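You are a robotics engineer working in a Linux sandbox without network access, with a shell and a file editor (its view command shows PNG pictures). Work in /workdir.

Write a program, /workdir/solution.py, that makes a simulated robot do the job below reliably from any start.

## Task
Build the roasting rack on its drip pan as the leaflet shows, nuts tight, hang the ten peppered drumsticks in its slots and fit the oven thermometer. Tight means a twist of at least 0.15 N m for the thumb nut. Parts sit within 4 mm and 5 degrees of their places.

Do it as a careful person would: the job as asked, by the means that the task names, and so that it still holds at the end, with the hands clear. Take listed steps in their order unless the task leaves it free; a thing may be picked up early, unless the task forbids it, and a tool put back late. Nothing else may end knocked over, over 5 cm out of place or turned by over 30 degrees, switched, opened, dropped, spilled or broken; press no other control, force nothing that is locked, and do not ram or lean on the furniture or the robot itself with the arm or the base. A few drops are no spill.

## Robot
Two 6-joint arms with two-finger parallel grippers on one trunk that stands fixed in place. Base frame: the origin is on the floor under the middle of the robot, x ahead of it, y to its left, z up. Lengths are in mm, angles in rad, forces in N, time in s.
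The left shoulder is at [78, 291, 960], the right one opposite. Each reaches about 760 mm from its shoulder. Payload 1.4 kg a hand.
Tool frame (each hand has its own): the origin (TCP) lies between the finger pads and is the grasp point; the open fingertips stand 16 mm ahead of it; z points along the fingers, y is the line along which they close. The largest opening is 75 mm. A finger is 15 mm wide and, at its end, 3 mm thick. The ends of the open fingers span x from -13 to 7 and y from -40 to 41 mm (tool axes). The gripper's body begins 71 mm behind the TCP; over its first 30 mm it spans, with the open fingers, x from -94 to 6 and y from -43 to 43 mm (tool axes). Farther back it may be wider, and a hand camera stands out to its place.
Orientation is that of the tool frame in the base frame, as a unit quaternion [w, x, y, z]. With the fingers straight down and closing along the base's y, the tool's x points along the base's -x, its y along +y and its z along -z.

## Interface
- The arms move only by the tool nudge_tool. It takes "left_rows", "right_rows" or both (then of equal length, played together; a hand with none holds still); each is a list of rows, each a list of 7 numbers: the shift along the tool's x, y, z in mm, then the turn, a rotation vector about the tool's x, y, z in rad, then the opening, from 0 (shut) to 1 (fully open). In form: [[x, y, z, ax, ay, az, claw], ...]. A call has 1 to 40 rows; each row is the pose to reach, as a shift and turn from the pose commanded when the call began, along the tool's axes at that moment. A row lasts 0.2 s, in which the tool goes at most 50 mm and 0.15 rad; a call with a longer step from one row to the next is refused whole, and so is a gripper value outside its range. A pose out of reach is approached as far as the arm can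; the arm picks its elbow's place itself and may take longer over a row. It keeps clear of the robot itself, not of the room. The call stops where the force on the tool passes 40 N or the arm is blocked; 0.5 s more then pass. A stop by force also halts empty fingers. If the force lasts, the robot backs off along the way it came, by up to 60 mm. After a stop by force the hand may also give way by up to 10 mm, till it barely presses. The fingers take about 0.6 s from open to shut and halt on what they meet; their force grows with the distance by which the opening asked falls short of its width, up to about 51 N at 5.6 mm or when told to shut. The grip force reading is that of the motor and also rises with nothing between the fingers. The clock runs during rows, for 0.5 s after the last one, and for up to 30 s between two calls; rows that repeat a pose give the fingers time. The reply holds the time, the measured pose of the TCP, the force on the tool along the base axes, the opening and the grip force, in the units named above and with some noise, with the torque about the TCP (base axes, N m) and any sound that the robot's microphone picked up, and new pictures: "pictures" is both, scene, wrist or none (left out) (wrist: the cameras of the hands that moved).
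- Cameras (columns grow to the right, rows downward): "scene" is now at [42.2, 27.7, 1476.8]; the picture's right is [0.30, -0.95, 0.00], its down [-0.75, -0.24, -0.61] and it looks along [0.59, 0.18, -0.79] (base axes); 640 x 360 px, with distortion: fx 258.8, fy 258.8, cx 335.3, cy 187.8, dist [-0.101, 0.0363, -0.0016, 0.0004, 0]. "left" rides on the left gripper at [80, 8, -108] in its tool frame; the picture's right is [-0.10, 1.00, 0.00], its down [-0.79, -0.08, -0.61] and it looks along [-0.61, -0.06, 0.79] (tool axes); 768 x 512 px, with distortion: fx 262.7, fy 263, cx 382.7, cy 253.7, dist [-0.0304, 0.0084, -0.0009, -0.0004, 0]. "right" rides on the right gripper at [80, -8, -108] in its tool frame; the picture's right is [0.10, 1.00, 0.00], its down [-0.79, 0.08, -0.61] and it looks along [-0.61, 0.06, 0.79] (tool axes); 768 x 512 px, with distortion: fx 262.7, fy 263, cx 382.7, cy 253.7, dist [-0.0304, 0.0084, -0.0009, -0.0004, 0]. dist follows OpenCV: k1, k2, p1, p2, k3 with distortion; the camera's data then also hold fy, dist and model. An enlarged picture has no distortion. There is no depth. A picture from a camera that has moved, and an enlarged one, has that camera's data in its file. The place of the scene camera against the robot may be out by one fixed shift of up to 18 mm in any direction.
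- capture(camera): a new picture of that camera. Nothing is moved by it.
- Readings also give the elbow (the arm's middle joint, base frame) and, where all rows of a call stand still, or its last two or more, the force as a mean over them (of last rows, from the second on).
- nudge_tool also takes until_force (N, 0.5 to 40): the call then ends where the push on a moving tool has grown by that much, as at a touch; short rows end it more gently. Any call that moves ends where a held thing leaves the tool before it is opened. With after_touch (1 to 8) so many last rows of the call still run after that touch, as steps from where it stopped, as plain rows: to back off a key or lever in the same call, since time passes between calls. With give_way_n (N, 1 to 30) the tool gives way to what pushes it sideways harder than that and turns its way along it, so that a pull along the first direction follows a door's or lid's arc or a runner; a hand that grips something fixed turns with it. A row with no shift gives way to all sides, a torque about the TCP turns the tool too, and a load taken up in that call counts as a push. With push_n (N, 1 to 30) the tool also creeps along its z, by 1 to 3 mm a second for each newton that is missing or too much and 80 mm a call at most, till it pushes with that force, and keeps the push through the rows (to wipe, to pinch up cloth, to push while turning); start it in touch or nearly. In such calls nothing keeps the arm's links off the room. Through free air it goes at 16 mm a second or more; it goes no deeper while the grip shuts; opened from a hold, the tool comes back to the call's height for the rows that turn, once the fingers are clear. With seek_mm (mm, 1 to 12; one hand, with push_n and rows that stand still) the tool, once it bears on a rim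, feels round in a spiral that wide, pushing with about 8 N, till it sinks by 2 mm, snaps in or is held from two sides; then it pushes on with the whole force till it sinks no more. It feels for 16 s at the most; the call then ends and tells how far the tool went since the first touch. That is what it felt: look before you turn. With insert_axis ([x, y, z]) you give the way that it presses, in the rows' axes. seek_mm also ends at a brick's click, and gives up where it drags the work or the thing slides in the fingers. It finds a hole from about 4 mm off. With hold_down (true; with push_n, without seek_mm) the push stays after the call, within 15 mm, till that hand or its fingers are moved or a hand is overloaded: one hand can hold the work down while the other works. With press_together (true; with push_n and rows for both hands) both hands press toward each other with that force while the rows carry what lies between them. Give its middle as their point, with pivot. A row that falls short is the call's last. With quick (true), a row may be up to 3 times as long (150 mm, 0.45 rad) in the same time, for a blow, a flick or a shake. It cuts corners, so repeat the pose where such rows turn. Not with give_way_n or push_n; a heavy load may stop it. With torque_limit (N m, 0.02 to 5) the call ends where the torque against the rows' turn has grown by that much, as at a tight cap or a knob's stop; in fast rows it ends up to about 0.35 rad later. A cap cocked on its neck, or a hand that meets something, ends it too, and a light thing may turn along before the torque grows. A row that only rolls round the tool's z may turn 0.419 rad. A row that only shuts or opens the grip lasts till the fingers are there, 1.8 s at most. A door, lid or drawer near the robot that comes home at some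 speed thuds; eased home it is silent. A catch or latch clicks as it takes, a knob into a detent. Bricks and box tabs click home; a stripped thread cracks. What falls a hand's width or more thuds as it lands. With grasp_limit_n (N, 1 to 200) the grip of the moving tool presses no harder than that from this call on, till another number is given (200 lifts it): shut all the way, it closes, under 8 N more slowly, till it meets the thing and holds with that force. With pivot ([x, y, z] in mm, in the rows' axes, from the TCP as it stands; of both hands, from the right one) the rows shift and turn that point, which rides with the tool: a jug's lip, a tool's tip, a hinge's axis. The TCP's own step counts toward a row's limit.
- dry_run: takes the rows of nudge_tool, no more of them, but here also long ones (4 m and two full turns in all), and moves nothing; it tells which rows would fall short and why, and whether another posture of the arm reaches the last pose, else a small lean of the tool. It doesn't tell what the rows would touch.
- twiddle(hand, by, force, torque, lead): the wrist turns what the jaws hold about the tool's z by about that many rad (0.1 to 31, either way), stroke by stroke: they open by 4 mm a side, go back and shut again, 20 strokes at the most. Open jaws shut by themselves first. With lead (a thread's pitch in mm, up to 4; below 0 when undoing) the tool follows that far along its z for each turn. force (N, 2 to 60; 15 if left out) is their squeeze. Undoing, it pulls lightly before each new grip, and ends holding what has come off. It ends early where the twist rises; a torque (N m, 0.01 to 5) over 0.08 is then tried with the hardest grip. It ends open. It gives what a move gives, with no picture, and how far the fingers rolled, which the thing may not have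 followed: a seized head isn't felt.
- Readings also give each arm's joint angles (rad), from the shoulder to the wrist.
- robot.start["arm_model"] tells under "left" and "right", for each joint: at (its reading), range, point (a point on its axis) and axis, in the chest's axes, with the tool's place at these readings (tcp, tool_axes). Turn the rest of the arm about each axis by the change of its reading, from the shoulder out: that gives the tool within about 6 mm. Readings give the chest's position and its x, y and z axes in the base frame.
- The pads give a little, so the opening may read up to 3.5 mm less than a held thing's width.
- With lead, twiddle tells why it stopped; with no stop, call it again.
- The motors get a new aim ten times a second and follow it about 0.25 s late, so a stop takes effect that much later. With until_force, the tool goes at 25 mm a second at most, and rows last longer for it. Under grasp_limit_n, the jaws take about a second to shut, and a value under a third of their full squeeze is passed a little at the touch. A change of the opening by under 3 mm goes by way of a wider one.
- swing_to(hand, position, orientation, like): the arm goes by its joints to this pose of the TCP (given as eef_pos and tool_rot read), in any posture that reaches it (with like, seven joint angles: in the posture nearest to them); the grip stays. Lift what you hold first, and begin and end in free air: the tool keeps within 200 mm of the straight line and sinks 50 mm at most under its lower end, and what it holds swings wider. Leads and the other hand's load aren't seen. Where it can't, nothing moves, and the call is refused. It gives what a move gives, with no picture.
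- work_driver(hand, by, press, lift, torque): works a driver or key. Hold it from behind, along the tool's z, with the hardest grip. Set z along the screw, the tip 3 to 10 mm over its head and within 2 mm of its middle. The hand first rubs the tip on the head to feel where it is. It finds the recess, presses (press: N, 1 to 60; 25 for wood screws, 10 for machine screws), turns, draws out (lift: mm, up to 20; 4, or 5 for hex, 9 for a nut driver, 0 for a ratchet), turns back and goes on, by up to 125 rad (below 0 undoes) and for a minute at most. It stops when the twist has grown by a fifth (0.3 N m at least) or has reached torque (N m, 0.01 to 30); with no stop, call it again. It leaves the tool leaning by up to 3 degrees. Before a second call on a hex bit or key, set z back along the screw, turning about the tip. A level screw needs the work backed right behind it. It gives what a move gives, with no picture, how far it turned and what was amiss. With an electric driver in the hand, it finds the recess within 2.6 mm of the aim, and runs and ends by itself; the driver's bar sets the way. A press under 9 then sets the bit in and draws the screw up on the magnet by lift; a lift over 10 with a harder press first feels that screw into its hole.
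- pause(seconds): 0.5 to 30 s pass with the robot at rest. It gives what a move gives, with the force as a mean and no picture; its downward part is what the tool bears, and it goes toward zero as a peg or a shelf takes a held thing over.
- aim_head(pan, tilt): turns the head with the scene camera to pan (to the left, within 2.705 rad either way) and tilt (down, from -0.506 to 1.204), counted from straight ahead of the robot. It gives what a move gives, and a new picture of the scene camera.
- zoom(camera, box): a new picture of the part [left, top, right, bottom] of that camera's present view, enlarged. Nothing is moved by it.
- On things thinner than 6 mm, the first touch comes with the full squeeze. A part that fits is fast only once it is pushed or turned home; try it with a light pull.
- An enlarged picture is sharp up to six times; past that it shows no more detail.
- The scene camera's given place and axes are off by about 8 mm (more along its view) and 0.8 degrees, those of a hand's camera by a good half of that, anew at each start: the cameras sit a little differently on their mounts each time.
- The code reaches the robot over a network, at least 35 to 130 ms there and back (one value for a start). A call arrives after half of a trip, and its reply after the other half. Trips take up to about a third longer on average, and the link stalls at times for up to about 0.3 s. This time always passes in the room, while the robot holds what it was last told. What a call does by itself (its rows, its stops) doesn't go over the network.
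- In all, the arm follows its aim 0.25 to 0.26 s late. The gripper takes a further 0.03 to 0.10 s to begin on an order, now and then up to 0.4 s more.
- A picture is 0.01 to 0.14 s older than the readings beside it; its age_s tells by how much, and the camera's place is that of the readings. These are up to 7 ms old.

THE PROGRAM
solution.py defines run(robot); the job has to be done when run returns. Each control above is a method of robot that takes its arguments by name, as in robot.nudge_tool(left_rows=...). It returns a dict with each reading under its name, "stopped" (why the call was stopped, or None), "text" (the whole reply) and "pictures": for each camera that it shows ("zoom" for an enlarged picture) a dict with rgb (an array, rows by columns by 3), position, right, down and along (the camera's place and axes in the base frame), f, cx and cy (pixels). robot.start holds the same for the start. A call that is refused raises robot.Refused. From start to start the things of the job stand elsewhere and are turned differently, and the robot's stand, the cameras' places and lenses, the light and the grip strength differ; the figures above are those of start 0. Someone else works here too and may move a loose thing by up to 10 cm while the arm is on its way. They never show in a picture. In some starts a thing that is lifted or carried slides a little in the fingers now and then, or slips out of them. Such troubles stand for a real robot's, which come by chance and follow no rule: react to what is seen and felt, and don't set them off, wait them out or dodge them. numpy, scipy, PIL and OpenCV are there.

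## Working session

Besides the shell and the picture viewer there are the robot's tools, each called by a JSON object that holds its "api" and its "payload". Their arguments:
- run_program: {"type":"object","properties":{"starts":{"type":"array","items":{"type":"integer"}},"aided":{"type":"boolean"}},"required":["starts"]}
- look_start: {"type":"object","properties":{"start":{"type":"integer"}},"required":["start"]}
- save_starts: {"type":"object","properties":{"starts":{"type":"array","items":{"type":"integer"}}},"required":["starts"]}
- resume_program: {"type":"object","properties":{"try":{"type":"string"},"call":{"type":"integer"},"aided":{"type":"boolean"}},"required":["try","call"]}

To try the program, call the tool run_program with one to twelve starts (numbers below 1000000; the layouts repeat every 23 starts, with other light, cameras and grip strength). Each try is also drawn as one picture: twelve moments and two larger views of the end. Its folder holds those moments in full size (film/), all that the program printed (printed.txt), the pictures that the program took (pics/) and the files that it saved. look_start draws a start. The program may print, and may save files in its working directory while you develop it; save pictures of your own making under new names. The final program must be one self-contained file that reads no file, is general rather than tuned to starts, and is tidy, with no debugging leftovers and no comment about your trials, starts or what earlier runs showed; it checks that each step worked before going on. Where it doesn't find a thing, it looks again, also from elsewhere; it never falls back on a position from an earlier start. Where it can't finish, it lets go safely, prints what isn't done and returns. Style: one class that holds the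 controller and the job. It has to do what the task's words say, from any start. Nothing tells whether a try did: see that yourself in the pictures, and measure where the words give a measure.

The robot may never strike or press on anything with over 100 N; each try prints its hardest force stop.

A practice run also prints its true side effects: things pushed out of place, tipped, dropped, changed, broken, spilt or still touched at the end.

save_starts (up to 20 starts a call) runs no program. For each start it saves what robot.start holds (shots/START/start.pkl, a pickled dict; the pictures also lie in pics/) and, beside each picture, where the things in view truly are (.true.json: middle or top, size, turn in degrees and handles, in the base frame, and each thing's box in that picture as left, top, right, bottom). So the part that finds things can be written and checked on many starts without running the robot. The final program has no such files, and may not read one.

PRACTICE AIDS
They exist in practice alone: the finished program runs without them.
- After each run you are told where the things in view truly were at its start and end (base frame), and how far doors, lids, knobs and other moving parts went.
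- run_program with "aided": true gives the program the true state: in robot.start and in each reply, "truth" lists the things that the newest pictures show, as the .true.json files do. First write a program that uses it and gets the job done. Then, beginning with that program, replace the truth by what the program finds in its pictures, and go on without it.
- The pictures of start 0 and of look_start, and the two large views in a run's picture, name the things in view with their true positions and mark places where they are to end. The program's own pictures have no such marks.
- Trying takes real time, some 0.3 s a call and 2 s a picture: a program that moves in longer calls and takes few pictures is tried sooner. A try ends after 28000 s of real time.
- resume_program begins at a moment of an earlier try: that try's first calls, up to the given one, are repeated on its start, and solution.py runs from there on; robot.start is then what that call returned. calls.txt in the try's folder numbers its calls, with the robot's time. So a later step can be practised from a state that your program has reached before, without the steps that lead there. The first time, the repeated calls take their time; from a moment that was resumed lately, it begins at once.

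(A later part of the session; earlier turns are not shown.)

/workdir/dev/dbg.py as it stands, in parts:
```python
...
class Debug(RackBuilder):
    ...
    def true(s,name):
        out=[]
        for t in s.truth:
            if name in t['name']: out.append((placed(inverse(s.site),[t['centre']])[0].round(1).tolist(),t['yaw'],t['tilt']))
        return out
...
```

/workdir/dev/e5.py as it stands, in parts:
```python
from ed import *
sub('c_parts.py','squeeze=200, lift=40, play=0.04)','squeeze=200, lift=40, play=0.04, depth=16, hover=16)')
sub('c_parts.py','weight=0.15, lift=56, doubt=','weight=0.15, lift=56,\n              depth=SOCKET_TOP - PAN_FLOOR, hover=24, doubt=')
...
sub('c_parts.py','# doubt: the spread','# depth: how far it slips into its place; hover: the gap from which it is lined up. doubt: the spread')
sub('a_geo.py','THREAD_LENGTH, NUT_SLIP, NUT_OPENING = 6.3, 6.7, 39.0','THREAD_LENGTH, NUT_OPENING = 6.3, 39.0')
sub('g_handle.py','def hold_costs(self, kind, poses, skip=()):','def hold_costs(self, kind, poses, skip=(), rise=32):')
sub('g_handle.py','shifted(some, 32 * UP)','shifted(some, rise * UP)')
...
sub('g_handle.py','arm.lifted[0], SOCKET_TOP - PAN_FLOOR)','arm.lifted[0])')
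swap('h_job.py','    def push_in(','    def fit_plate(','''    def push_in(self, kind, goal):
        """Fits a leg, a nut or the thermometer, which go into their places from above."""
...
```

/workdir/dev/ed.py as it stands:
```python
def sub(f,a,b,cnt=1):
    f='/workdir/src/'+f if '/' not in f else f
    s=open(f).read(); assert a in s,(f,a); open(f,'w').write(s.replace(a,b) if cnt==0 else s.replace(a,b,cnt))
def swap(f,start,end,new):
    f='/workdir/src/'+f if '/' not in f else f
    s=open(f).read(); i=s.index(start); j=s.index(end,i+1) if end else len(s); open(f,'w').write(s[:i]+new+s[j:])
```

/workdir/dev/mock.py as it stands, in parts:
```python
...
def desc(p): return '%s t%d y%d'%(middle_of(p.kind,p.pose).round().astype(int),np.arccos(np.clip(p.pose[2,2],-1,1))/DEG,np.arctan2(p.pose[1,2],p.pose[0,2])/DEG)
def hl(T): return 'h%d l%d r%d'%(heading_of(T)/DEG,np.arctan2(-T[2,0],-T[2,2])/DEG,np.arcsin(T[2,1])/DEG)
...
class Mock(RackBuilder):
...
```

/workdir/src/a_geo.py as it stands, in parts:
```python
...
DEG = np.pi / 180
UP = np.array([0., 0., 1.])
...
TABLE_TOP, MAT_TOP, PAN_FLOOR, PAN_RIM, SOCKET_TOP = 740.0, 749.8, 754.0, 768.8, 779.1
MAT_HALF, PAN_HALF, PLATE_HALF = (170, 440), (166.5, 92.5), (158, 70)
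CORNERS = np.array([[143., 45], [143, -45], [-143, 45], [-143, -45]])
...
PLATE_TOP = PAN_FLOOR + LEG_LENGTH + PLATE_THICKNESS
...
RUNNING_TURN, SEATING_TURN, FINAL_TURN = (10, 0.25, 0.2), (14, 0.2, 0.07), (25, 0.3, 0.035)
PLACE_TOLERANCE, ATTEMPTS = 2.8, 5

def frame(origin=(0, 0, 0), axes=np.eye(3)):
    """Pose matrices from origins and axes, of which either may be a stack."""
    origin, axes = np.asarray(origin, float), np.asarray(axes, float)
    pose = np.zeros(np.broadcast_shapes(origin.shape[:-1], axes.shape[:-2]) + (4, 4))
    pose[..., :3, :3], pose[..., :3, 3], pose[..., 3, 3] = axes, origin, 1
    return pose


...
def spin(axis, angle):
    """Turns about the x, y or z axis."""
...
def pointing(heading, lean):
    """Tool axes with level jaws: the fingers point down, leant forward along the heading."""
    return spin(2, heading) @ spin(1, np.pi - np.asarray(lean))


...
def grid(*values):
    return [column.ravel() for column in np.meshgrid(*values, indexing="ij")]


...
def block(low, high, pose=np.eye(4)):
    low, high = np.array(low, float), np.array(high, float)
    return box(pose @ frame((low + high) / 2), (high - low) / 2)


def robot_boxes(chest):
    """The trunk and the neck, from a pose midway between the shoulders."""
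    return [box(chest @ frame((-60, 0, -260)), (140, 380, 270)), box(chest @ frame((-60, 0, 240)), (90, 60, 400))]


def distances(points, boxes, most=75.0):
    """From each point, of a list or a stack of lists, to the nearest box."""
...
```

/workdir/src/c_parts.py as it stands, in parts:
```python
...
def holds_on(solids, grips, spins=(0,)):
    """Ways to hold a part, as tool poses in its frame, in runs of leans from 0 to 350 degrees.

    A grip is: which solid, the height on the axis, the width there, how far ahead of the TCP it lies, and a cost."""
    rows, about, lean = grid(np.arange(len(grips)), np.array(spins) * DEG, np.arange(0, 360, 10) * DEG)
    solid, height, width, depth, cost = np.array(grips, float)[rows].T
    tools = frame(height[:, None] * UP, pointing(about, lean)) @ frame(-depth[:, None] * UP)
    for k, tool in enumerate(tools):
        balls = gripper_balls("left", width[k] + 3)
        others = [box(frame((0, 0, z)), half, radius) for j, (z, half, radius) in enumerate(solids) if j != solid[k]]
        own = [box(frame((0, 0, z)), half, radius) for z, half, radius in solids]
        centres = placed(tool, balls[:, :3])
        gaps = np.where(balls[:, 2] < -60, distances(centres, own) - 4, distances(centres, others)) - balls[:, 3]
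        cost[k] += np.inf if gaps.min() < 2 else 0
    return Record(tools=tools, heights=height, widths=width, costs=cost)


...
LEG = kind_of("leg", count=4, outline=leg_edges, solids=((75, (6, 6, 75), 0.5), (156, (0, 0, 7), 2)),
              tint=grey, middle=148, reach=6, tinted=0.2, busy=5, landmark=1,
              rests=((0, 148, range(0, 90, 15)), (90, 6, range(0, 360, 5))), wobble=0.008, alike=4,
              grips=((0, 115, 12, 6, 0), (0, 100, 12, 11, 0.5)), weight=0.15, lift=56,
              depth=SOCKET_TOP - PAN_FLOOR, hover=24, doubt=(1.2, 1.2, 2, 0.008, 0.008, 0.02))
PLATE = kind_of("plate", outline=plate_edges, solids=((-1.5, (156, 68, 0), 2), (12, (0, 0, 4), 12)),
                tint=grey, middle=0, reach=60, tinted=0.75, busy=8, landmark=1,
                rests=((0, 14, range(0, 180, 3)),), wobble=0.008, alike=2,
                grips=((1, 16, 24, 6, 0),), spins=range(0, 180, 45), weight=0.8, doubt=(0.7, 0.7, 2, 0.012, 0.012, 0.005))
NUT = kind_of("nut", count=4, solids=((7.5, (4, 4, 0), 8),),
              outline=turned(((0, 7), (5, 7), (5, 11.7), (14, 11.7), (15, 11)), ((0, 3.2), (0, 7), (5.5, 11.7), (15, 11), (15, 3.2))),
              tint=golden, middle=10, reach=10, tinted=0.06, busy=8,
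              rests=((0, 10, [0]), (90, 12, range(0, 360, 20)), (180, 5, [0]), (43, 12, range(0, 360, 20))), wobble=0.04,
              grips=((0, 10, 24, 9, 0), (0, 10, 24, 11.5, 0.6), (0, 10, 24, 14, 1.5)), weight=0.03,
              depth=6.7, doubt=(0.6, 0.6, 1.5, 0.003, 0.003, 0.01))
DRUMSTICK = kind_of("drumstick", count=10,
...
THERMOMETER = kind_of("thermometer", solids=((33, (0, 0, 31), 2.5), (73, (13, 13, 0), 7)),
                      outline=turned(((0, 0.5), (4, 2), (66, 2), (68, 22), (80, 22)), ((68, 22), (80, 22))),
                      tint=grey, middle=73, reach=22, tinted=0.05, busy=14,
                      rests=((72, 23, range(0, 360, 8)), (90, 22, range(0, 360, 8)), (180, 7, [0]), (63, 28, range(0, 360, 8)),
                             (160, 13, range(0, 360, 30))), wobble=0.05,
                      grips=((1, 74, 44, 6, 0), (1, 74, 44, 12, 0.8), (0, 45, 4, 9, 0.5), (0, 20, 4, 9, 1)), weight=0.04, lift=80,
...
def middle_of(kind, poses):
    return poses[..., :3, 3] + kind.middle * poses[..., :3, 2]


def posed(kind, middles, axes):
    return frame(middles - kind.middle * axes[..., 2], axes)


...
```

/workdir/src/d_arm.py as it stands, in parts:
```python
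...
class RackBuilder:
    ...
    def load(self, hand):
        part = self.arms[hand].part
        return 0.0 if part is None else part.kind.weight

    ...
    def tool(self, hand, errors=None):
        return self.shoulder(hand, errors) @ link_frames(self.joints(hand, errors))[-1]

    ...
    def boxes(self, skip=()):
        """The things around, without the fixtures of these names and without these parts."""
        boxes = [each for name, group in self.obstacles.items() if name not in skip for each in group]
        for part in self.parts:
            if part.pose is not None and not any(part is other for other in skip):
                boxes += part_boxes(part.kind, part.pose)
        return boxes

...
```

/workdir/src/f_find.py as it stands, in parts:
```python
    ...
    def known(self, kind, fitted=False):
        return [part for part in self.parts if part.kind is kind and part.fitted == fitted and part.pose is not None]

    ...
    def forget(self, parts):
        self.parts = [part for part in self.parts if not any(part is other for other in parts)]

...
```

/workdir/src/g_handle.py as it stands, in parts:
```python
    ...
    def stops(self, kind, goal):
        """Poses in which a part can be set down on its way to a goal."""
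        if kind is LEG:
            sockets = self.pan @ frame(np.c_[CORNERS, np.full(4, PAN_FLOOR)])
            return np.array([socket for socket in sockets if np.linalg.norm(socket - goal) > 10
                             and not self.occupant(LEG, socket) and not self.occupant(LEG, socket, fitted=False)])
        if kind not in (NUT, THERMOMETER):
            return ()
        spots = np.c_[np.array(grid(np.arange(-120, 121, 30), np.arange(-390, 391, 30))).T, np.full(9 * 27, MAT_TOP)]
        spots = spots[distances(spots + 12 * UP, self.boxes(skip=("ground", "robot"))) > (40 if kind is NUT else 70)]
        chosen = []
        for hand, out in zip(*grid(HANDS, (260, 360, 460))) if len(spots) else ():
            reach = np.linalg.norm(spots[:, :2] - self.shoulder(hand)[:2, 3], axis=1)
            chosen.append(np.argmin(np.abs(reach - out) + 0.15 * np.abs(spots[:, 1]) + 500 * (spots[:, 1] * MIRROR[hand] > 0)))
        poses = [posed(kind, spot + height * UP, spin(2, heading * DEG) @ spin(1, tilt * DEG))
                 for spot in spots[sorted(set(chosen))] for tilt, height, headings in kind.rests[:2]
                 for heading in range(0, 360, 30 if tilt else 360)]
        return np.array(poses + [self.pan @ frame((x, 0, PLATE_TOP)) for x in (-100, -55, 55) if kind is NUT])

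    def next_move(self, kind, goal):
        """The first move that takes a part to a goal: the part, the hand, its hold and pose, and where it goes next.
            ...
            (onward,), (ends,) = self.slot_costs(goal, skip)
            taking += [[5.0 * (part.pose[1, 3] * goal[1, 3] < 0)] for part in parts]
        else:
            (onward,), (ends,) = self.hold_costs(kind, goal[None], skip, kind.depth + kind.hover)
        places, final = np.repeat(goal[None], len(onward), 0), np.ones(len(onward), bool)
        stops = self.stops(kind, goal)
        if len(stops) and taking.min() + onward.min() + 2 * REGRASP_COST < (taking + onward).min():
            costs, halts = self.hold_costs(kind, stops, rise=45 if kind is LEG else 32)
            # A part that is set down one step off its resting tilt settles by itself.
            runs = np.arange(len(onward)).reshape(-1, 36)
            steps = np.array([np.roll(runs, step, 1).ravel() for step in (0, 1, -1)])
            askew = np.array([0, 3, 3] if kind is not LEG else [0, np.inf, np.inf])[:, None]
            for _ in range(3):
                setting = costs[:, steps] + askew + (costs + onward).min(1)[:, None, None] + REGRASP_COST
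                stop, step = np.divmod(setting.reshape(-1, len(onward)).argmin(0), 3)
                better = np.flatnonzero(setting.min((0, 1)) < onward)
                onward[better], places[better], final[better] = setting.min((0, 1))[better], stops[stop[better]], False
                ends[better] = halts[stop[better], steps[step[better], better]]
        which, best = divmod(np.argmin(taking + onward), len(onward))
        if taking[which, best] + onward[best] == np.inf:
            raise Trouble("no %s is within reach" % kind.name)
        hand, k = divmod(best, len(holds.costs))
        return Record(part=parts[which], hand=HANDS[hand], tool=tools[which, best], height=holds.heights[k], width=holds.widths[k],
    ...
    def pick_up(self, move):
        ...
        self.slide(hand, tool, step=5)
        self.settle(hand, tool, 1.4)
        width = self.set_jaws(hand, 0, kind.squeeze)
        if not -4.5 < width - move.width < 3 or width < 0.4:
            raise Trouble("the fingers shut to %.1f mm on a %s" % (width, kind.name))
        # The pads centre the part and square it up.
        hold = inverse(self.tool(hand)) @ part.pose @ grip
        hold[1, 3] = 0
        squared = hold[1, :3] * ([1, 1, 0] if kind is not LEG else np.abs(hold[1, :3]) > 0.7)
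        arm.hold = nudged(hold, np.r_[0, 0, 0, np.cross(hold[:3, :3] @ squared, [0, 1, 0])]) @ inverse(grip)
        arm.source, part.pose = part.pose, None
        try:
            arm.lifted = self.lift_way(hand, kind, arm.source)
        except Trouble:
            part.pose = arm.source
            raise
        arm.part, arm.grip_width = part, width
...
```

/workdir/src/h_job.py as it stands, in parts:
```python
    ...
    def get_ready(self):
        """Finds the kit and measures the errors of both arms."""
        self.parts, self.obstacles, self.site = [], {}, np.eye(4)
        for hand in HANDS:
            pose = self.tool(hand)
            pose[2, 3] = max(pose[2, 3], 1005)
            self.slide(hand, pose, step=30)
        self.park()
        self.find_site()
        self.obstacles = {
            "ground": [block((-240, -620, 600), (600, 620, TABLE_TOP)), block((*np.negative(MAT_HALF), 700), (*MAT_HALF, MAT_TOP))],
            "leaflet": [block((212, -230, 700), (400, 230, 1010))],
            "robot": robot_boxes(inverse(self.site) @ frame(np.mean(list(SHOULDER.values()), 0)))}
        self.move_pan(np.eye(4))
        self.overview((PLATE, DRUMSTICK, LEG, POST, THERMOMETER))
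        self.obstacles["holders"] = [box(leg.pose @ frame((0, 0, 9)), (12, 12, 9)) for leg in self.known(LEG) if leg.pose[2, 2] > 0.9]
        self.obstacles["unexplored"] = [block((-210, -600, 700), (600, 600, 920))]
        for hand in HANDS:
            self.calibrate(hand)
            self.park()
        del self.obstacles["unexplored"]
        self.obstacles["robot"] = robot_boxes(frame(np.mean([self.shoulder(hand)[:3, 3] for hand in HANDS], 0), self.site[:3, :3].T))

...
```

```bash
cd /workdir/dev; export OMP_NUM_THREADS=1; python - <<'E'
from ed import *
sub('h_job.py','''            "ground": [block((-240, -620, 600), (600, 620, TABLE_TOP)), block((*np.negative(MAT_HALF), 700), (*MAT_HALF, MAT_TOP))],''',
'''            "ground": [block((-240, -620, 600), (600, 620, TABLE_TOP - BRUSH)),
                       block((*np.negative(MAT_HALF), 700), (*MAT_HALF, MAT_TOP - BRUSH))],''')
sub('a_geo.py','''PLACE_TOLERANCE, ATTEMPTS = 2.8, 5''','''# The ground is taken to lie a little lower than it does, so that fingertips may brush it.
BRUSH, PLACE_TOLERANCE, ATTEMPTS = 3.5, 2.8, 5''')
sub('a_geo.py','frame((-60, 0, -260)), (140, 380, 270))','frame((-60, 0, -260)), (150, 380, 270))')
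sub('g_handle.py','''            # A part that is set down one step off its resting tilt settles by itself.
            runs = np.arange(len(onward)).reshape(-1, 36)
            steps = np.array([np.roll(runs, step, 1).ravel() for step in (0, 1, -1)])
            askew = np.array([0, 3, 3] if kind is not LEG else [0, np.inf, np.inf])[:, None]''','''            # A part that is set down a step or two off its resting tilt settles by itself.
            runs, offsets = np.arange(len(onward)).reshape(-1, 36), np.array([0] if kind is LEG else [0, 1, -1, 2, -2])
            steps, askew = np.array([np.roll(runs, offset, 1).ravel() for offset in offsets]), 3 * offsets[:, None] ** 2''')
sub('g_handle.py','argmin(0), 3)','argmin(0), len(offsets))')
E
cat > t39.py <<'E'
from mock import *
# Monte Carlo of single hard parts: is there a chain, and how long?
def scene(n):
    b=Mock(n); b.quiet=True; b.get_ready()
    b.forget(b.known(LEG)+b.known(PLATE)+b.known(THERMOMETER))
    for c in CORNERS: b.parts.append(Record(kind=LEG,pose=frame((*c,PAN_FLOOR)),fitted=True,tight=False))
    b.parts.append(Record(kind=PLATE,pose=frame((0,0,PLATE_TOP)),fitted=True,tight=False)); return b
rs=np.random.default_rng(int(sys.argv[1]))
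for it in range(int(sys.argv[2])):
    n=rs.choice([5,6,7,10,12,1]); b=scene(n)
    while True:
        x,y,t,yaw=rs.uniform(-190,210),rs.uniform(-500,-295),rs.choice([0,90,90,180,180]),rs.uniform(0,360)
        e=max(abs(x)-170,abs(y)-440); g=750 if e<0 else 740
        if (e<-6 or e>12) and distances(np.array([[x,y,g+10.]]),b.boxes(skip=('ground',)))[0]>14: break
    p=Record(kind=NUT,pose=posed(NUT,np.array([x,y,g+{0:10,180:5,90:12}[t]]),spin(2,yaw*DEG)@spin(1,t*DEG)),fitted=False,tight=False); b.parts.append(p)
    c=CORNERS[rs.integers(4)]; goal=frame((*c,PLATE_TOP+6.3)); out='%d %s %s:'%(n,c,desc(p))
    for k in range(5):
        try: m=b.next_move(NUT,goal)
        except Trouble: out+=' FAIL'; break
        out+=' [%.0f %s d%.0f %s>%s]'%(m.cost,m.hand[0],np.linalg.norm(m.tool[:3,3]-middle_of(NUT,p.pose)),hl(m.tool),hl(m.end))
        if m.final: break
        p.pose=m.place
    print(out,flush=True)
E
(python t39.py 1 25 > /tmp/m1.txt 2>&1 &); python t39.py 2 25 > /tmp/m2.txt; sleep 5; cat /tmp/m1.txt /tmp/m2.txt
```

```text
7 [143.  45.] [ 190 -470  752] t90 y-18: [9 r d9 h-18 l20 r0>h90 l20 r0] [5 l d9 h-90 l40 r0>h105 l-50 r0]
6 [-143.   45.] [-136 -417  762] t90 y73: [9 r d9 h-106 l0 r0>h-90 l0 r0] [5 l d9 h-90 l40 r0>h75 l-50 r0]
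6 [-143.  -45.] [ 195 -351  752] t90 y-165: [6 r d14 h14 l30 r0>h-75 l-59 r0]
6 [-143.   45.] [-126 -301  762] t90 y41: [12 r d9 h41 l10 r0>h-90 l10 r0] [7 r d12 h-90 l-40 r0>h75 l50 r0]
7 [-143.  -45.] [  67 -325  762] t90 y-146: [5 r d9 h33 l40 r0>h-59 l-50 r0]
6 [-143.   45.] [ 146 -396  755] t180 y-88: [20 r d14 h-103 l-29 r0>h59 l50 r0] [6 l d14 h-120 l30 r15>h75 l-59 r0]
5 [143.  45.] [-113 -336  762] t90 y29: [13 l d14 h-150 l0 r29>h30 l0 r0] [6 l d14 h30 l30 r0>h105 l-59 r0]
6 [-143.   45.] [ 155 -320  755] t180 y169: [26 r d14 h-40 l39 r0>h-90 l-30 r15] [5 l d9 h-90 l40 r0>h75 l-50 r0]
6 [-143.   45.] [-187 -368  752] t90 y-59: [16 r d14 h-59 l-19 r0>h-30 l-19 r0] [11 r d9 h-30 l0 r0>h-90 l0 r0] [7 r d12 h-90 l-40 r0>h75 l50 r0]
1 [-143.  -45.] [-104 -369  762] t90 y-70: [9 r d9 h109 l-9 r0>h-29 l-9 r0] [5 r d9 h-29 l40 r0>h-75 l-50 r0]
1 [-143.  -45.] [-130 -401  762] t90 y152: [7 r d14 h-27 l30 r-15>h-75 l-59 r0]
10 [-143.   45.] [ 141 -318  760] t0 y0: [4 r d9 h43 l29 r0>h45 l29 r0]
12 [-143.  -45.] [-105 -330  755] t180 y22: [16 r d14 h-22 l40 r0>h-120 l-40 r0] [5 r d11 h-120 l30 r0>h-90 l-59 r0]
12 [143. -45.] [-124 -423  755] t180 y-111: [26 r d14 h-111 l-29 r0>h59 l50 r0] [11 r d9 h59 l0 r0>h-120 l0 r0] [7 r d12 h-120 l-40 r0>h14 l50 r0]
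12 [-143.   45.] [ -31 -499  750] t0 y0: [2 r d12 h-40 l20 r0>h45 l20 r0]
7 [143. -45.] [-148 -370  755] t180 y-98: [26 r d14 h-68 l-29 r0>h90 l50 r0] [12 r d9 h90 l10 r0>h-90 l10 r0] [8 r d12 h-90 l-40 r0>h45 l50 r0]
10 [-143.   45.] [ 134 -430  755] t180 y70: [22 r d14 h10 l49 r0>h89 l-30 r0] [8 r d9 h-90 l-40 r0>h45 l50 r0]
12 [-143.   45.] [ -87 -344  760] t0 y0: [2 r d12 h-13 l20 r0>h45 l20 r0]
5 [143.  45.] [ -22 -364  762] t90 y164: FAIL
10 [143. -45.] [ 146 -351  762] t90 y161: FAIL
10 [143.  45.] [-146 -458  752] t90 y102: [14 r d9 h-77 l0 r0>h89 l0 r0] [9 r d12 h-90 l-40 r0>h29 l50 r0]
6 [-143.  -45.] [ -65 -382  760] t0 y0: [2 r d9 h-21 l9 r0>h59 l9 r0]
5 [143.  45.] [  86 -397  762] t90 y175: [12 r d12 h-4 l30 r15>h-29 l30 r0] [6 l d14 h-29 l30 r0>h105 l-59 r0]
10 [-143.  -45.] [-137 -396  762] t90 y-77: [8 r d9 h-77 l-40 r0>h45 l50 r0]
6 [143.  45.] [-140 -350  755] t180 y141: [23 l d14 h-68 l39 r0>h89 l-40 r0] [15 l d9 h-90 l0 r0>h29 l0 r0] [11 l d9 h29 l-30 r0>h-30 l59 r0]
1 [143. -45.] [ -71 -333  762] t90 y33: [13 r d11 h33 l29 r0>h-90 l29 r0] [7 r d12 h-90 l-40 r0>h29 l50 r0]
10 [143.  45.] [ 101 -461  745] t180 y98: [24 r d14 h-81 l39 r0>h-120 l-40 r0] [18 r d9 h-120 l0 r0>h59 l0 r0] [12 r d9 h59 l0 r0>h59 l0 r0] [8 r d12 h-120 l-40 r0>h29 l50 r0]
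6 [-143.   45.] [  35 -469  745] t180 y155: [20 r d14 h5 l49 r0>h-90 l-30 r15] [5 l d9 h-90 l40 r0>h75 l-50 r0]
12 [-143.  -45.] [ -21 -370  755] t180 y-114: [17 r d14 h50 l39 r0>h-120 l-40 r0] [5 r d11 h-120 l30 r0>h-90 l-59 r0]
7 [-143.   45.] [-115 -429  762] t90 y-176: [7 r d9 h3 l0 r0>h-60 l0 r0] [4 l d11 h-60 l30 r0>h105 l-59 r0]
1 [-143.  -45.] [  88 -478  745] t180 y37: [20 r d14 h-7 l50 r0>h-90 l-30 r0] [6 r d14 h-90 l30 r0>h-75 l-59 r0]
6 [-143.  -45.] [ 164 -361  762] t90 y-128: [10 r d9 h51 l0 r0>h59 l0 r0] [5 r d12 h59 l40 r0>h-59 l-50 r0]
7 [-143.  -45.] [   9 -358  755] t180 y122: [22 r d14 h2 l49 r0>h-60 l-30 r15] [7 r d12 h-60 l40 r0>h-59 l-50 r0]
10 [143.  45.] [-104 -479  752] t90 y-107: [14 r d14 h-107 l-30 r0>h59 l59 r0]
10 [-143.  -45.] [ 199 -379  750] t0 y0: [6 r d9 h-18 l40 r0>h45 l40 r0]
7 [143.  45.] [-121 -463  750] t0 y0: [7 r d9 h-67 l0 r0>h29 l0 r0] [3 l d11 h-59 l29 r0>h0 l29 r0]
5 [143.  45.] [-182 -329  752] t90 y162: [11 r d11 h-17 l0 r15>h-29 l0 r0] [6 l d14 h-29 l30 r0>h105 l-59 r0]
10 [-143.  -45.] [  58 -397  762] t90 y-22: [12 r d9 h-22 l10 r14>h-120 l10 r0] [5 r d9 h59 l40 r0>h150 l-50 r0]
12 [-143.   45.] [  40 -373  760] t0 y0: [3 r d9 h-102 l20 r0>h45 l20 r0]
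10 [-143.  -45.] [  86 -386  762] t90 y15: [11 r d12 h15 l20 r-15>h-120 l20 r0] [5 r d9 h59 l40 r0>h150 l-50 r0]
6 [-143.  -45.] [-186 -330  750] t0 y0: [5 r d14 h-5 l-30 r0>h-59 l-30 r0]
5 [143. -45.] [ 203 -409  752] t90 y17: [18 r d9 h17 l40 r0>h-59 l40 r0] [11 r d9 h-59 l-30 r0>h29 l59 r0]
12 [143. -45.] [-131 -457  745] t180 y108: [23 r d14 h-86 l39 r0>h-120 l-40 r0] [13 r d9 h-120 l0 r0>h30 l0 r0] [9 r d12 h-149 l-40 r0>h14 l50 r0]
6 [143. -45.] [ -76 -314  755] t180 y-13: [22 r d14 h61 l49 r0>h89 l-30 r0] [7 r d12 h-90 l-40 r0>h29 l50 r0]
5 [-143.  -45.] [-106 -385  755] t180 y23: [17 r d14 h-66 l-29 r0>h90 l50 r0] [4 l d9 h-90 l30 r0>h-150 l-59 r0]
1 [-143.  -45.] [  -7 -363  760] t0 y0: [2 r d9 h-4 l9 r0>h45 l9 r0]
1 [-143.  -45.] [ 128 -489  745] t180 y-138: [20 r d14 h-3 l49 r0>h-90 l-30 r0] [6 r d14 h-90 l30 r0>h-75 l-59 r0]
1 [-143.   45.] [ -88 -373  760] t0 y0: [2 r d12 h-11 l20 r0>h59 l20 r0]
7 [-143.   45.] [ 132 -331  755] t180 y-74: FAIL
7 [-143.  -45.] [ 200 -376  752] t90 y-11: [11 r d9 h-11 l20 r0>h119 l20 r0] [7 r d12 h-60 l40 r0>h-59 l-50 r0]
```

```bash
cd /workdir/dev; export OMP_NUM_THREADS=1; python - <<'E'
from ed import *
sub('c_parts.py','''    A grip is: which solid, the height on the axis, the width there, how far ahead of the TCP it lies, and a cost."""
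    rows, about, lean = grid(np.arange(len(grips)), np.array(spins) * DEG, np.arange(0, 360, 10) * DEG)
    solid, height, width, depth, cost = np.array(grips, float)[rows].T
    tools = frame(height[:, None] * UP, pointing(about, lean)) @ frame(-depth[:, None] * UP)''','''    A grip is: which solid, the height on the axis, the width there, how far ahead of the TCP it lies, a cost,
    and, for a grip on the part's two ends, the degrees by which the jaws are tilted."""
    rows, about, lean = grid(np.arange(len(grips)), np.array(spins) * DEG, np.arange(0, 360, 10) * DEG)
    solid, height, width, depth, cost, tilt = np.array([(*grip, 0)[:6] for grip in grips], float)[rows].T
    tools = frame(height[:, None] * UP, spin(0, tilt * DEG) @ pointing(about, lean)) @ frame(-depth[:, None] * UP)''')
sub('c_parts.py','''grips=((0, 10, 24, 9, 0), (0, 10, 24, 11.5, 0.6), (0, 10, 24, 14, 1.5)), weight=0.03,
              depth''','''grips=((0, 10, 24, 9, 0), (0, 10, 24, 11.5, 1.2), (0, 10, 24, 14, 3), (0, 7.5, 15, 9, 4, 90), (0, 7.5, 15, 9, 4, -90)),
              weight=0.03, depth''')
sub('g_handle.py','''        squared = hold[1, :3] * ([1, 1, 0] if kind is not LEG else np.abs(hold[1, :3]) > 0.7)''','''        squared = hold[1, :3] * (np.abs(hold[1, :3]) > 0.7 if kind is LEG or abs(hold[1, 2]) > 0.7 else [1, 1, 0])''')
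sub('g_handle.py','kind.rests[:2]\n','kind.rests[:3]\n')
sub('g_handle.py','range(0, 360, 30 if tilt else 360)','range(0, 360, 30 if tilt % 180 else 360)')
E
(python t39.py 1 25 > /tmp/m1.txt 2>&1 &); time python t39.py 2 25 > /tmp/m2.txt; sleep 15; cat /tmp/m1.txt /tmp/m2.txt | grep -v "t0 y0"
```

```text
7 [143.  45.] [ 190 -470  752] t90 y-18: [9 r d9 h-18 l20 r0>h90 l20 r0] [5 l d9 h-90 l40 r0>h105 l-50 r0]
6 [-143.   45.] [-136 -417  762] t90 y73: [9 r d9 h-106 l0 r0>h-90 l0 r0] [5 l d9 h-90 l40 r0>h75 l-50 r0]
6 [-143.  -45.] [ 195 -351  752] t90 y-165: [7 r d14 h14 l30 r0>h-75 l-59 r0]
6 [-143.   45.] [-126 -301  762] t90 y41: [12 r d9 h41 l10 r0>h-90 l10 r0] [7 r d9 h-90 l-40 r0>h75 l50 r0]
7 [-143.  -45.] [  67 -325  762] t90 y-146: [5 r d9 h33 l40 r0>h-59 l-50 r0]
6 [-143.   45.] [ 146 -396  755] t180 y-88: [22 r d11 h-103 l-29 r0>h59 l50 r0] [7 l d11 h-120 l40 r15>h75 l-50 r0]
5 [143.  45.] [-113 -336  762] t90 y29: [15 l d9 h-60 l29 r0>h120 l0 r0] [7 l d14 h30 l30 r0>h105 l-59 r0]
6 [-143.   45.] [ 155 -320  755] t180 y169: [25 r d12 h49 l0 r0>h0 l0 r0] [18 l d14 h-45 l40 r0>h89 l-40 r0] [5 l d9 h89 l40 r0>h75 l-50 r0]
6 [-143.   45.] [-187 -368  752] t90 y-59: [17 r d14 h-59 l-19 r0>h-30 l-19 r0] [11 r d9 h-30 l0 r0>h-90 l0 r0] [7 r d9 h-90 l-40 r0>h75 l50 r0]
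1 [-143.  -45.] [-104 -369  762] t90 y-70: [9 r d9 h109 l-9 r0>h-29 l-9 r0] [5 r d9 h-29 l40 r0>h-75 l-50 r0]
1 [-143.  -45.] [-130 -401  762] t90 y152: [8 r d14 h-27 l30 r-15>h-75 l-59 r0]
12 [-143.  -45.] [-105 -330  755] t180 y22: [18 r d14 h-22 l40 r0>h-120 l-40 r0] [5 r d9 h-120 l30 r0>h-90 l-59 r0]
12 [143. -45.] [-124 -423  755] t180 y-111: [27 r d11 h-111 l-29 r0>h59 l50 r0] [11 r d9 h59 l0 r0>h-120 l0 r0] [7 r d9 h-120 l-40 r0>h14 l50 r0]
7 [143. -45.] [-148 -370  755] t180 y-98: [27 r d11 h-68 l-29 r0>h90 l50 r0] [12 r d9 h90 l10 r0>h-90 l10 r0] [8 r d9 h-90 l-40 r0>h45 l50 r0]
10 [-143.   45.] [ 134 -430  755] t180 y70: [24 r d14 h10 l49 r0>h89 l-30 r0] [8 r d9 h-90 l-40 r0>h45 l50 r0]
5 [143.  45.] [ -22 -364  762] t90 y164: [16 r d9 h74 l30 r0>h29 l15 r0] [7 l d14 h-60 l30 r0>h105 l-59 r0]
10 [143. -45.] [ 146 -351  762] t90 y161: FAIL
10 [143.  45.] [-146 -458  752] t90 y102: [16 r d9 h-77 l0 r0>h89 l0 r0] [9 r d9 h-90 l-40 r0>h29 l50 r0]
5 [143.  45.] [  86 -397  762] t90 y175: [14 r d12 h-4 l30 r15>h-29 l30 r0] [7 l d14 h-29 l30 r0>h105 l-59 r0]
10 [-143.  -45.] [-137 -396  762] t90 y-77: [8 r d9 h-77 l-40 r0>h45 l50 r0]
6 [143.  45.] [-140 -350  755] t180 y141: [25 l d14 h-68 l39 r0>h89 l-40 r0] [15 l d9 h-90 l0 r0>h29 l0 r0] [11 l d9 h29 l-30 r0>h-30 l59 r0]
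1 [143. -45.] [ -71 -333  762] t90 y33: [13 r d9 h33 l29 r0>h-90 l29 r0] [7 r d9 h-90 l-40 r0>h29 l50 r0]
10 [143.  45.] [ 101 -461  745] t180 y98: [26 r d14 h-81 l39 r0>h-120 l-40 r0] [19 r d9 h59 l-19 r0>h75 l70 r0]
6 [-143.   45.] [  35 -469  745] t180 y155: [21 r d14 h5 l49 r0>h-90 l-30 r15] [5 l d9 h-90 l40 r0>h75 l-50 r0]
12 [-143.  -45.] [ -21 -370  755] t180 y-114: [18 r d14 h50 l39 r0>h-120 l-40 r0] [6 r d9 h-120 l30 r0>h-90 l-59 r0]
7 [-143.   45.] [-115 -429  762] t90 y-176: [8 r d9 h3 l0 r0>h-60 l0 r0] [4 l d9 h-60 l30 r0>h105 l-59 r0]
1 [-143.  -45.] [  88 -478  745] t180 y37: [22 r d14 h-7 l50 r0>h-60 l-30 r15] [5 r d9 h-60 l40 r0>h-75 l-50 r0]
6 [-143.  -45.] [ 164 -361  762] t90 y-128: [10 r d9 h51 l0 r0>h59 l0 r0] [5 r d9 h59 l40 r0>h-59 l-50 r0]
7 [-143.  -45.] [   9 -358  755] t180 y122: [23 r d14 h2 l49 r0>h-60 l-30 r15] [7 r d9 h-60 l40 r0>h-59 l-50 r0]
10 [143.  45.] [-104 -479  752] t90 y-107: [16 r d14 h-107 l-30 r0>h59 l59 r0]
5 [143.  45.] [-182 -329  752] t90 y162: [13 r d9 h-17 l0 r15>h-29 l0 r0] [7 l d14 h-29 l30 r0>h105 l-59 r0]
10 [-143.  -45.] [  58 -397  762] t90 y-22: [12 r d9 h-22 l10 r14>h-120 l10 r0] [5 r d9 h59 l40 r0>h150 l-50 r0]
10 [-143.  -45.] [  86 -386  762] t90 y15: [11 r d9 h15 l10 r-15>h-120 l10 r0] [5 r d9 h59 l40 r0>h150 l-50 r0]
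5 [143. -45.] [ 203 -409  752] t90 y17: [18 r d9 h17 l40 r0>h-59 l40 r0] [11 r d9 h-59 l-30 r0>h29 l59 r0]
12 [143. -45.] [-131 -457  745] t180 y108: [25 r d14 h-86 l39 r0>h-120 l-40 r0] [13 r d9 h-120 l0 r0>h30 l0 r0] [9 r d9 h-149 l-40 r0>h14 l50 r0]
6 [143. -45.] [ -76 -314  755] t180 y-13: [24 r d14 h61 l49 r0>h89 l-30 r0] [7 r d9 h-90 l-40 r0>h29 l50 r0]
5 [-143.  -45.] [-106 -385  755] t180 y23: [18 r d11 h-66 l-29 r0>h90 l50 r0] [4 l d9 h-90 l30 r0>h-150 l-59 r0]
1 [-143.  -45.] [ 128 -489  745] t180 y-138: [22 r d14 h-3 l49 r0>h-60 l-30 r15] [5 r d9 h-60 l40 r0>h-75 l-50 r0]
7 [-143.   45.] [ 132 -331  755] t180 y-74: [26 r d12 h45 l0 r0>h30 l0 r0] [19 r d14 h75 l40 r0>h-90 l-40 r0] [6 l d12 h-90 l30 r15>h105 l-59 r0]
7 [-143.  -45.] [ 200 -376  752] t90 y-11: [11 r d9 h-11 l20 r0>h119 l20 r0] [7 r d9 h-60 l40 r0>h-59 l-50 r0]
real	2m24.146s
user	2m22.952s
sys	0m0.315s
```

```bash
cd /workdir/dev; python -c "
import json
for t in json.load(open('/workdir/shots/7/pics/000_scene.true.json'))['things']: print(t)
" | cut -c1-260; ls ../runs/013_start1 ../runs/013_start1/* | head -30; tail -30 ../runs/013_start1/log.txt | cut -c1-220
```

```text
{'name': 'rack leg', 'centre': [355.0, -205.0, 833.0], 'size': [12.0, 12.0, 166.0], 'yaw': -90.0, 'tilt': 0, 'foot_top_z': [750.0, 916.0], 'box': [462, 189, 493, 214]}
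{'name': 'rack leg', 'centre': [355.0, -270.0, 833.0], 'size': [12.0, 12.0, 166.0], 'yaw': -90.0, 'tilt': 0, 'foot_top_z': [750.0, 916.0], 'box': [485, 199, 520, 223]}
{'name': 'rack leg', 'centre': [420.0, -205.0, 833.0], 'size': [12.0, 12.0, 166.0], 'yaw': -90.0, 'tilt': 0, 'foot_top_z': [750.0, 916.0], 'box': [466, 166, 497, 194]}
{'name': 'rack leg', 'centre': [420.0, -270.0, 833.0], 'size': [12.0, 12.0, 166.0], 'yaw': -90.0, 'tilt': 0, 'foot_top_z': [750.0, 916.0], 'box': [488, 175, 524, 202]}
{'name': 'slotted plate', 'centre': [390.0, 495.0, 777.0], 'size': [140.0, 316.0, 30.0], 'yaw': -90.0, 'tilt': 0, 'foot_top_z': [762.0, 792.0], 'box': [207, 87, 279, 175]}
{'name': 'chicken drumstick', 'centre': [248.0, 331.0, 766.0], 'size': [37.0, 46.0, 130.0], 'yaw': 94.0, 'tilt': 93, 'foot_top_z': [744.0, 789.0], 'box': [251, 169, 295, 191]}
{'name': 'chicken drumstick', 'centre': [323.0, 331.0, 766.0], 'size': [37.0, 46.0, 130.0], 'yaw': 87.0, 'tilt': 93, 'foot_top_z': [744.0, 789.0], 'box': [264, 147, 305, 172]}
{'name': 'chicken drumstick', 'centre': [388.0, 331.0, 766.0], 'size': [37.0, 46.0, 130.0], 'yaw': 92.0, 'tilt': 93, 'foot_top_z': [744.0, 789.0], 'box': [273, 131, 315, 153]}
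{'name': 'chicken drumstick', 'centre': [462.0, 331.0, 766.0], 'size': [37.0, 46.0, 130.0], 'yaw': 86.0, 'tilt': 93, 'foot_top_z': [744.0, 789.0], 'box': [286, 112, 323, 136]}
{'name': 'chicken drumstick', 'centre': [525.0, 331.0, 766.0], 'size': [37.0, 46.0, 130.0], 'yaw': 93.0, 'tilt': 93, 'foot_top_z': [744.0, 789.0], 'box': [292, 100, 331, 120]}
{'name': 'chicken drumstick', 'centre': [250.0, -71.0, 766.0], 'size': [37.0, 46.0, 130.0], 'yaw': -92.0, 'tilt': 93, 'foot_top_z': [744.0, 789.0], 'box': [384, 217, 433, 244]}
{'name': 'chicken drumstick', 'centre': [324.0, -71.0, 766.0], 'size': [37.0, 46.0, 130.0], 'yaw': -86.0, 'tilt': 93, 'foot_top_z': [744.0, 789.0], 'box': [392, 195, 439, 217]}
{'name': 'chicken drumstick', 'centre': [387.0, -71.0, 766.0], 'size': [37.0, 46.0, 130.0], 'yaw': -93.0, 'tilt': 93, 'foot_top_z': [744.0, 789.0], 'box': [398, 174, 444, 199]}
{'name': 'chicken drumstick', 'centre': [462.0, -71.0, 766.0], 'size': [37.0, 46.0, 130.0], 'yaw': -87.0, 'tilt': 93, 'foot_top_z': [744.0, 789.0], 'box': [404, 155, 450, 176]}
{'name': 'chicken drumstick', 'centre': [525.0, -71.0, 766.0], 'size': [37.0, 46.0, 130.0], 'yaw': -94.0, 'tilt': 93, 'foot_top_z': [744.0, 789.0], 'box': [410, 138, 453, 160]}
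{'name': 'oven thermometer', 'centre': [269.0, -222.0, 772.0], 'size': [44.0, 44.0, 80.0], 'yaw': 85.0, 'tilt': 90, 'foot_top_z': [750.0, 794.0], 'box': [459, 225, 478, 256]}
../runs/013_start1/calls.txt
../runs/013_start1/cp_on.txt
../runs/013_start1/cp_plate.txt
../runs/013_start1/film.png
../runs/013_start1/log.txt
../runs/013_start1/printed.txt
../runs/013_start1/solution.py

../runs/013_start1:
calls.txt
cp_on.txt
cp_plate.txt
film
film.png
log.txt
pics
printed.txt
solution.py
v

../runs/013_start1/film:
00_303s.png
01_312s.png
02_348s.png
03_355s.png
04_377s.png
05_420s.png
06_445s.png
07_499s.png
08_526s.png
[331 573s] grip 15 right [-143.8  -44.4  929.3] off [-0.8  0.6 -0.3] [0.2 0.1 0.2] lead [  3. -12.   3.  -4.   2.  -4.] F [1.6 2.9 0.6] T [-1.  0. -6.] w 21.8
[332 576s]   half right [-144.1  -45.9  928.6] off [-1.1 -0.9 -1.1] [-0.3  0.1  0.2] lead [ -7.  16. -14.   4.   5.   9.] F [-1.2 -0.7  0.1] T [4. 5. 9.] w 21.8
[333 579s]   end  right [-143.3  -45.   927.9] off [-0.3 -0.  -1.8] [-0.4  0.4  0.4] lead [ -6. -22.  16. -16.  -0.  14.] F [3.8 3.5 1. ] T [-1.  0. 10.] w 21.8
[334 580s]   open right [-144.2  -44.8  927.7] off [-1.2  0.2 -2. ] [-0.4  0.3  0.7] lead [ -9. -21.  13. -14.  -2.  16.] F [-1.8 -0.8 -0.6] T [ 0.  0. -3.] w 39.8
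[335 580s]   look right 224 0.66 [-0.   0.  -0.1] [-0.  0. -0.]
[336 580s]    nut 38 0.54 [-0.1  0.7  0.2] [ 3.7 -2.1]
[338 587s]   settle right 0 0.65
[339 589s] grip 20 right [-143.6  -44.9  928.4] off [-0.6  0.1 -0.8] [-0.   0.3  0.1] lead [  4. -14.   5.  -7.   4.  -2.] F [0.9 1.5 0.8] T [ 0.  1. -7.] w 21.8
[340 593s]   half right [-144.4  -45.   927.4] off [-1.4 -0.  -1.9] [-0.3  0.1  0.2] lead [ -9.  14. -13.   6.   5.   8.] F [-4.4 -4.  -0.2] T [8. 3. 7.] w 21.8
[341 596s]   end  right [-144.2  -44.8  926.8] off [-1.2  0.2 -2.4] [-0.2  0.4  0.3] lead [ -7. -19.   8. -10.   2.  11.] F [-0.6  0.8  0.5] T [-2.  0.  7.] w 21.8
[342 597s]   open right [-143.1  -45.6  927.6] off [-0.1 -0.6 -1.6] [ 0.2 -0.   0. ] lead [ -4. -10.  -1.  -1.   2.  10.] F [4.3 3.9 0.7] T [-8.  5.  9.] w 39.8
[343 597s]   look right 236 0.69 [-0.5 -0.  -0.3] [-0.   0.1  0.1]
[344 597s]    nut 39 0.56 [-0.1  0.5 -0.4] [ 4.3 -1.2]
[347 605s]   settle right 1 1.08
[348 606s] grip 30 right [-143.8  -44.6  929.3] off [-0.8  0.4  0.3] [-0.1  0.1  0.5] lead [  2.  14.  -9. -11.   8.   0.] F [-2.3 -4.4  0.4] T [ 7. -1.  0.] w 21.6
[349 610s]   half right [-141.1  -42.2  928.2] off [ 1.9  2.8 -0.8] [ 0.5 -0.4  0.2] lead [-6. 11. -2. 12.  8. 10.] F [-2.4 -0.4  0.8] T [-7.  1.  6.] w 21.6
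[350 613s]   ! nudge_tool stopped in row 10 (right hand): the held thing left the tool; the commanded pose is now the measured one ['stopped in row 10 (right hand): the held thing left the tool; the commanded pose is now
[350 613s]   end  right [-126.9  -47.   928.1] off [16.1 -2.  -0.9] [-0.5 -3.5 35.6] lead [0. 0. 0. 0. 0. 0.] F [-6.  -6.5 -3.7] T [ 7. -6. -5.] w 0.0
[352 614s]   open right [-126.1  -47.3  928.1] off [16.9 -2.3 -0.9] [-0.5 -3.5 35.3] lead [ 1. -1.  1. -0. -0. -3.] F [ 0.2 -0.6 -1.1] T [-4. -1. -4.] w 40.0
[353 614s]   look right 235 0.65 [ 1.4 -1.4  0.4] [-0.2 -0.2 -0.3]
[354 614s]    nut 41 0.59 [ 0.2 -0.2 -1.6] [3.9 0.6]
[356 623s]   settle right 1 0.94
[357 624s] grip 50 right [-142.7  -45.9  928.3] off [ 0.3 -0.9 -0.7] [ 0.  -0.   0.1] lead [ -3. -12.   1.  -2.  -1.  -4.] F [ 0.2  1.3 -0.2] T [-8. -7. -1.] w 22.1
[358 627s]   ! nudge_tool stopped in row 13 (right hand): the held thing left the tool; the commanded pose is now the measured one ['stopped in row 13 (right hand): the held thing left the tool; the commanded pose is now
[358 627s]   half right [-130.8  -32.9  926.6] off [12.2 12.1 -2.4] [ 3.1 -2.4  8.3] lead [0. 0. 0. 0. 0. 0.] F [ 2.   1.8 -0.2] T [ 7. -7. -7.] w 0.0
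[360 631s]   end  right [-127.   -43.   926.9] off [16.   2.  -2.1] [ 0.6 -3.3 -1.2] lead [  2. -15.   8.  42. -24.  -1.] F [8.9 6.3 1.3] T [-12.   5.   5.] w 0.0
[361 632s]   open right [-118.3  -34.8  929.5] off [24.7 10.2  0.5] [ 2.4 -5.1 -1.9] lead [  2. -17.  18.  78. -24. -13.] F [ 5.2  3.3 -1.1] T [-7.  1.  4.] w 39.8
[362 632s]   look right UNMATCHED
[363 632s]    nut 31 0.55 [-6.4 -3.3  4.5] [ 1.1 -8.5]
[363 632s] END real 749 cpu 21
```

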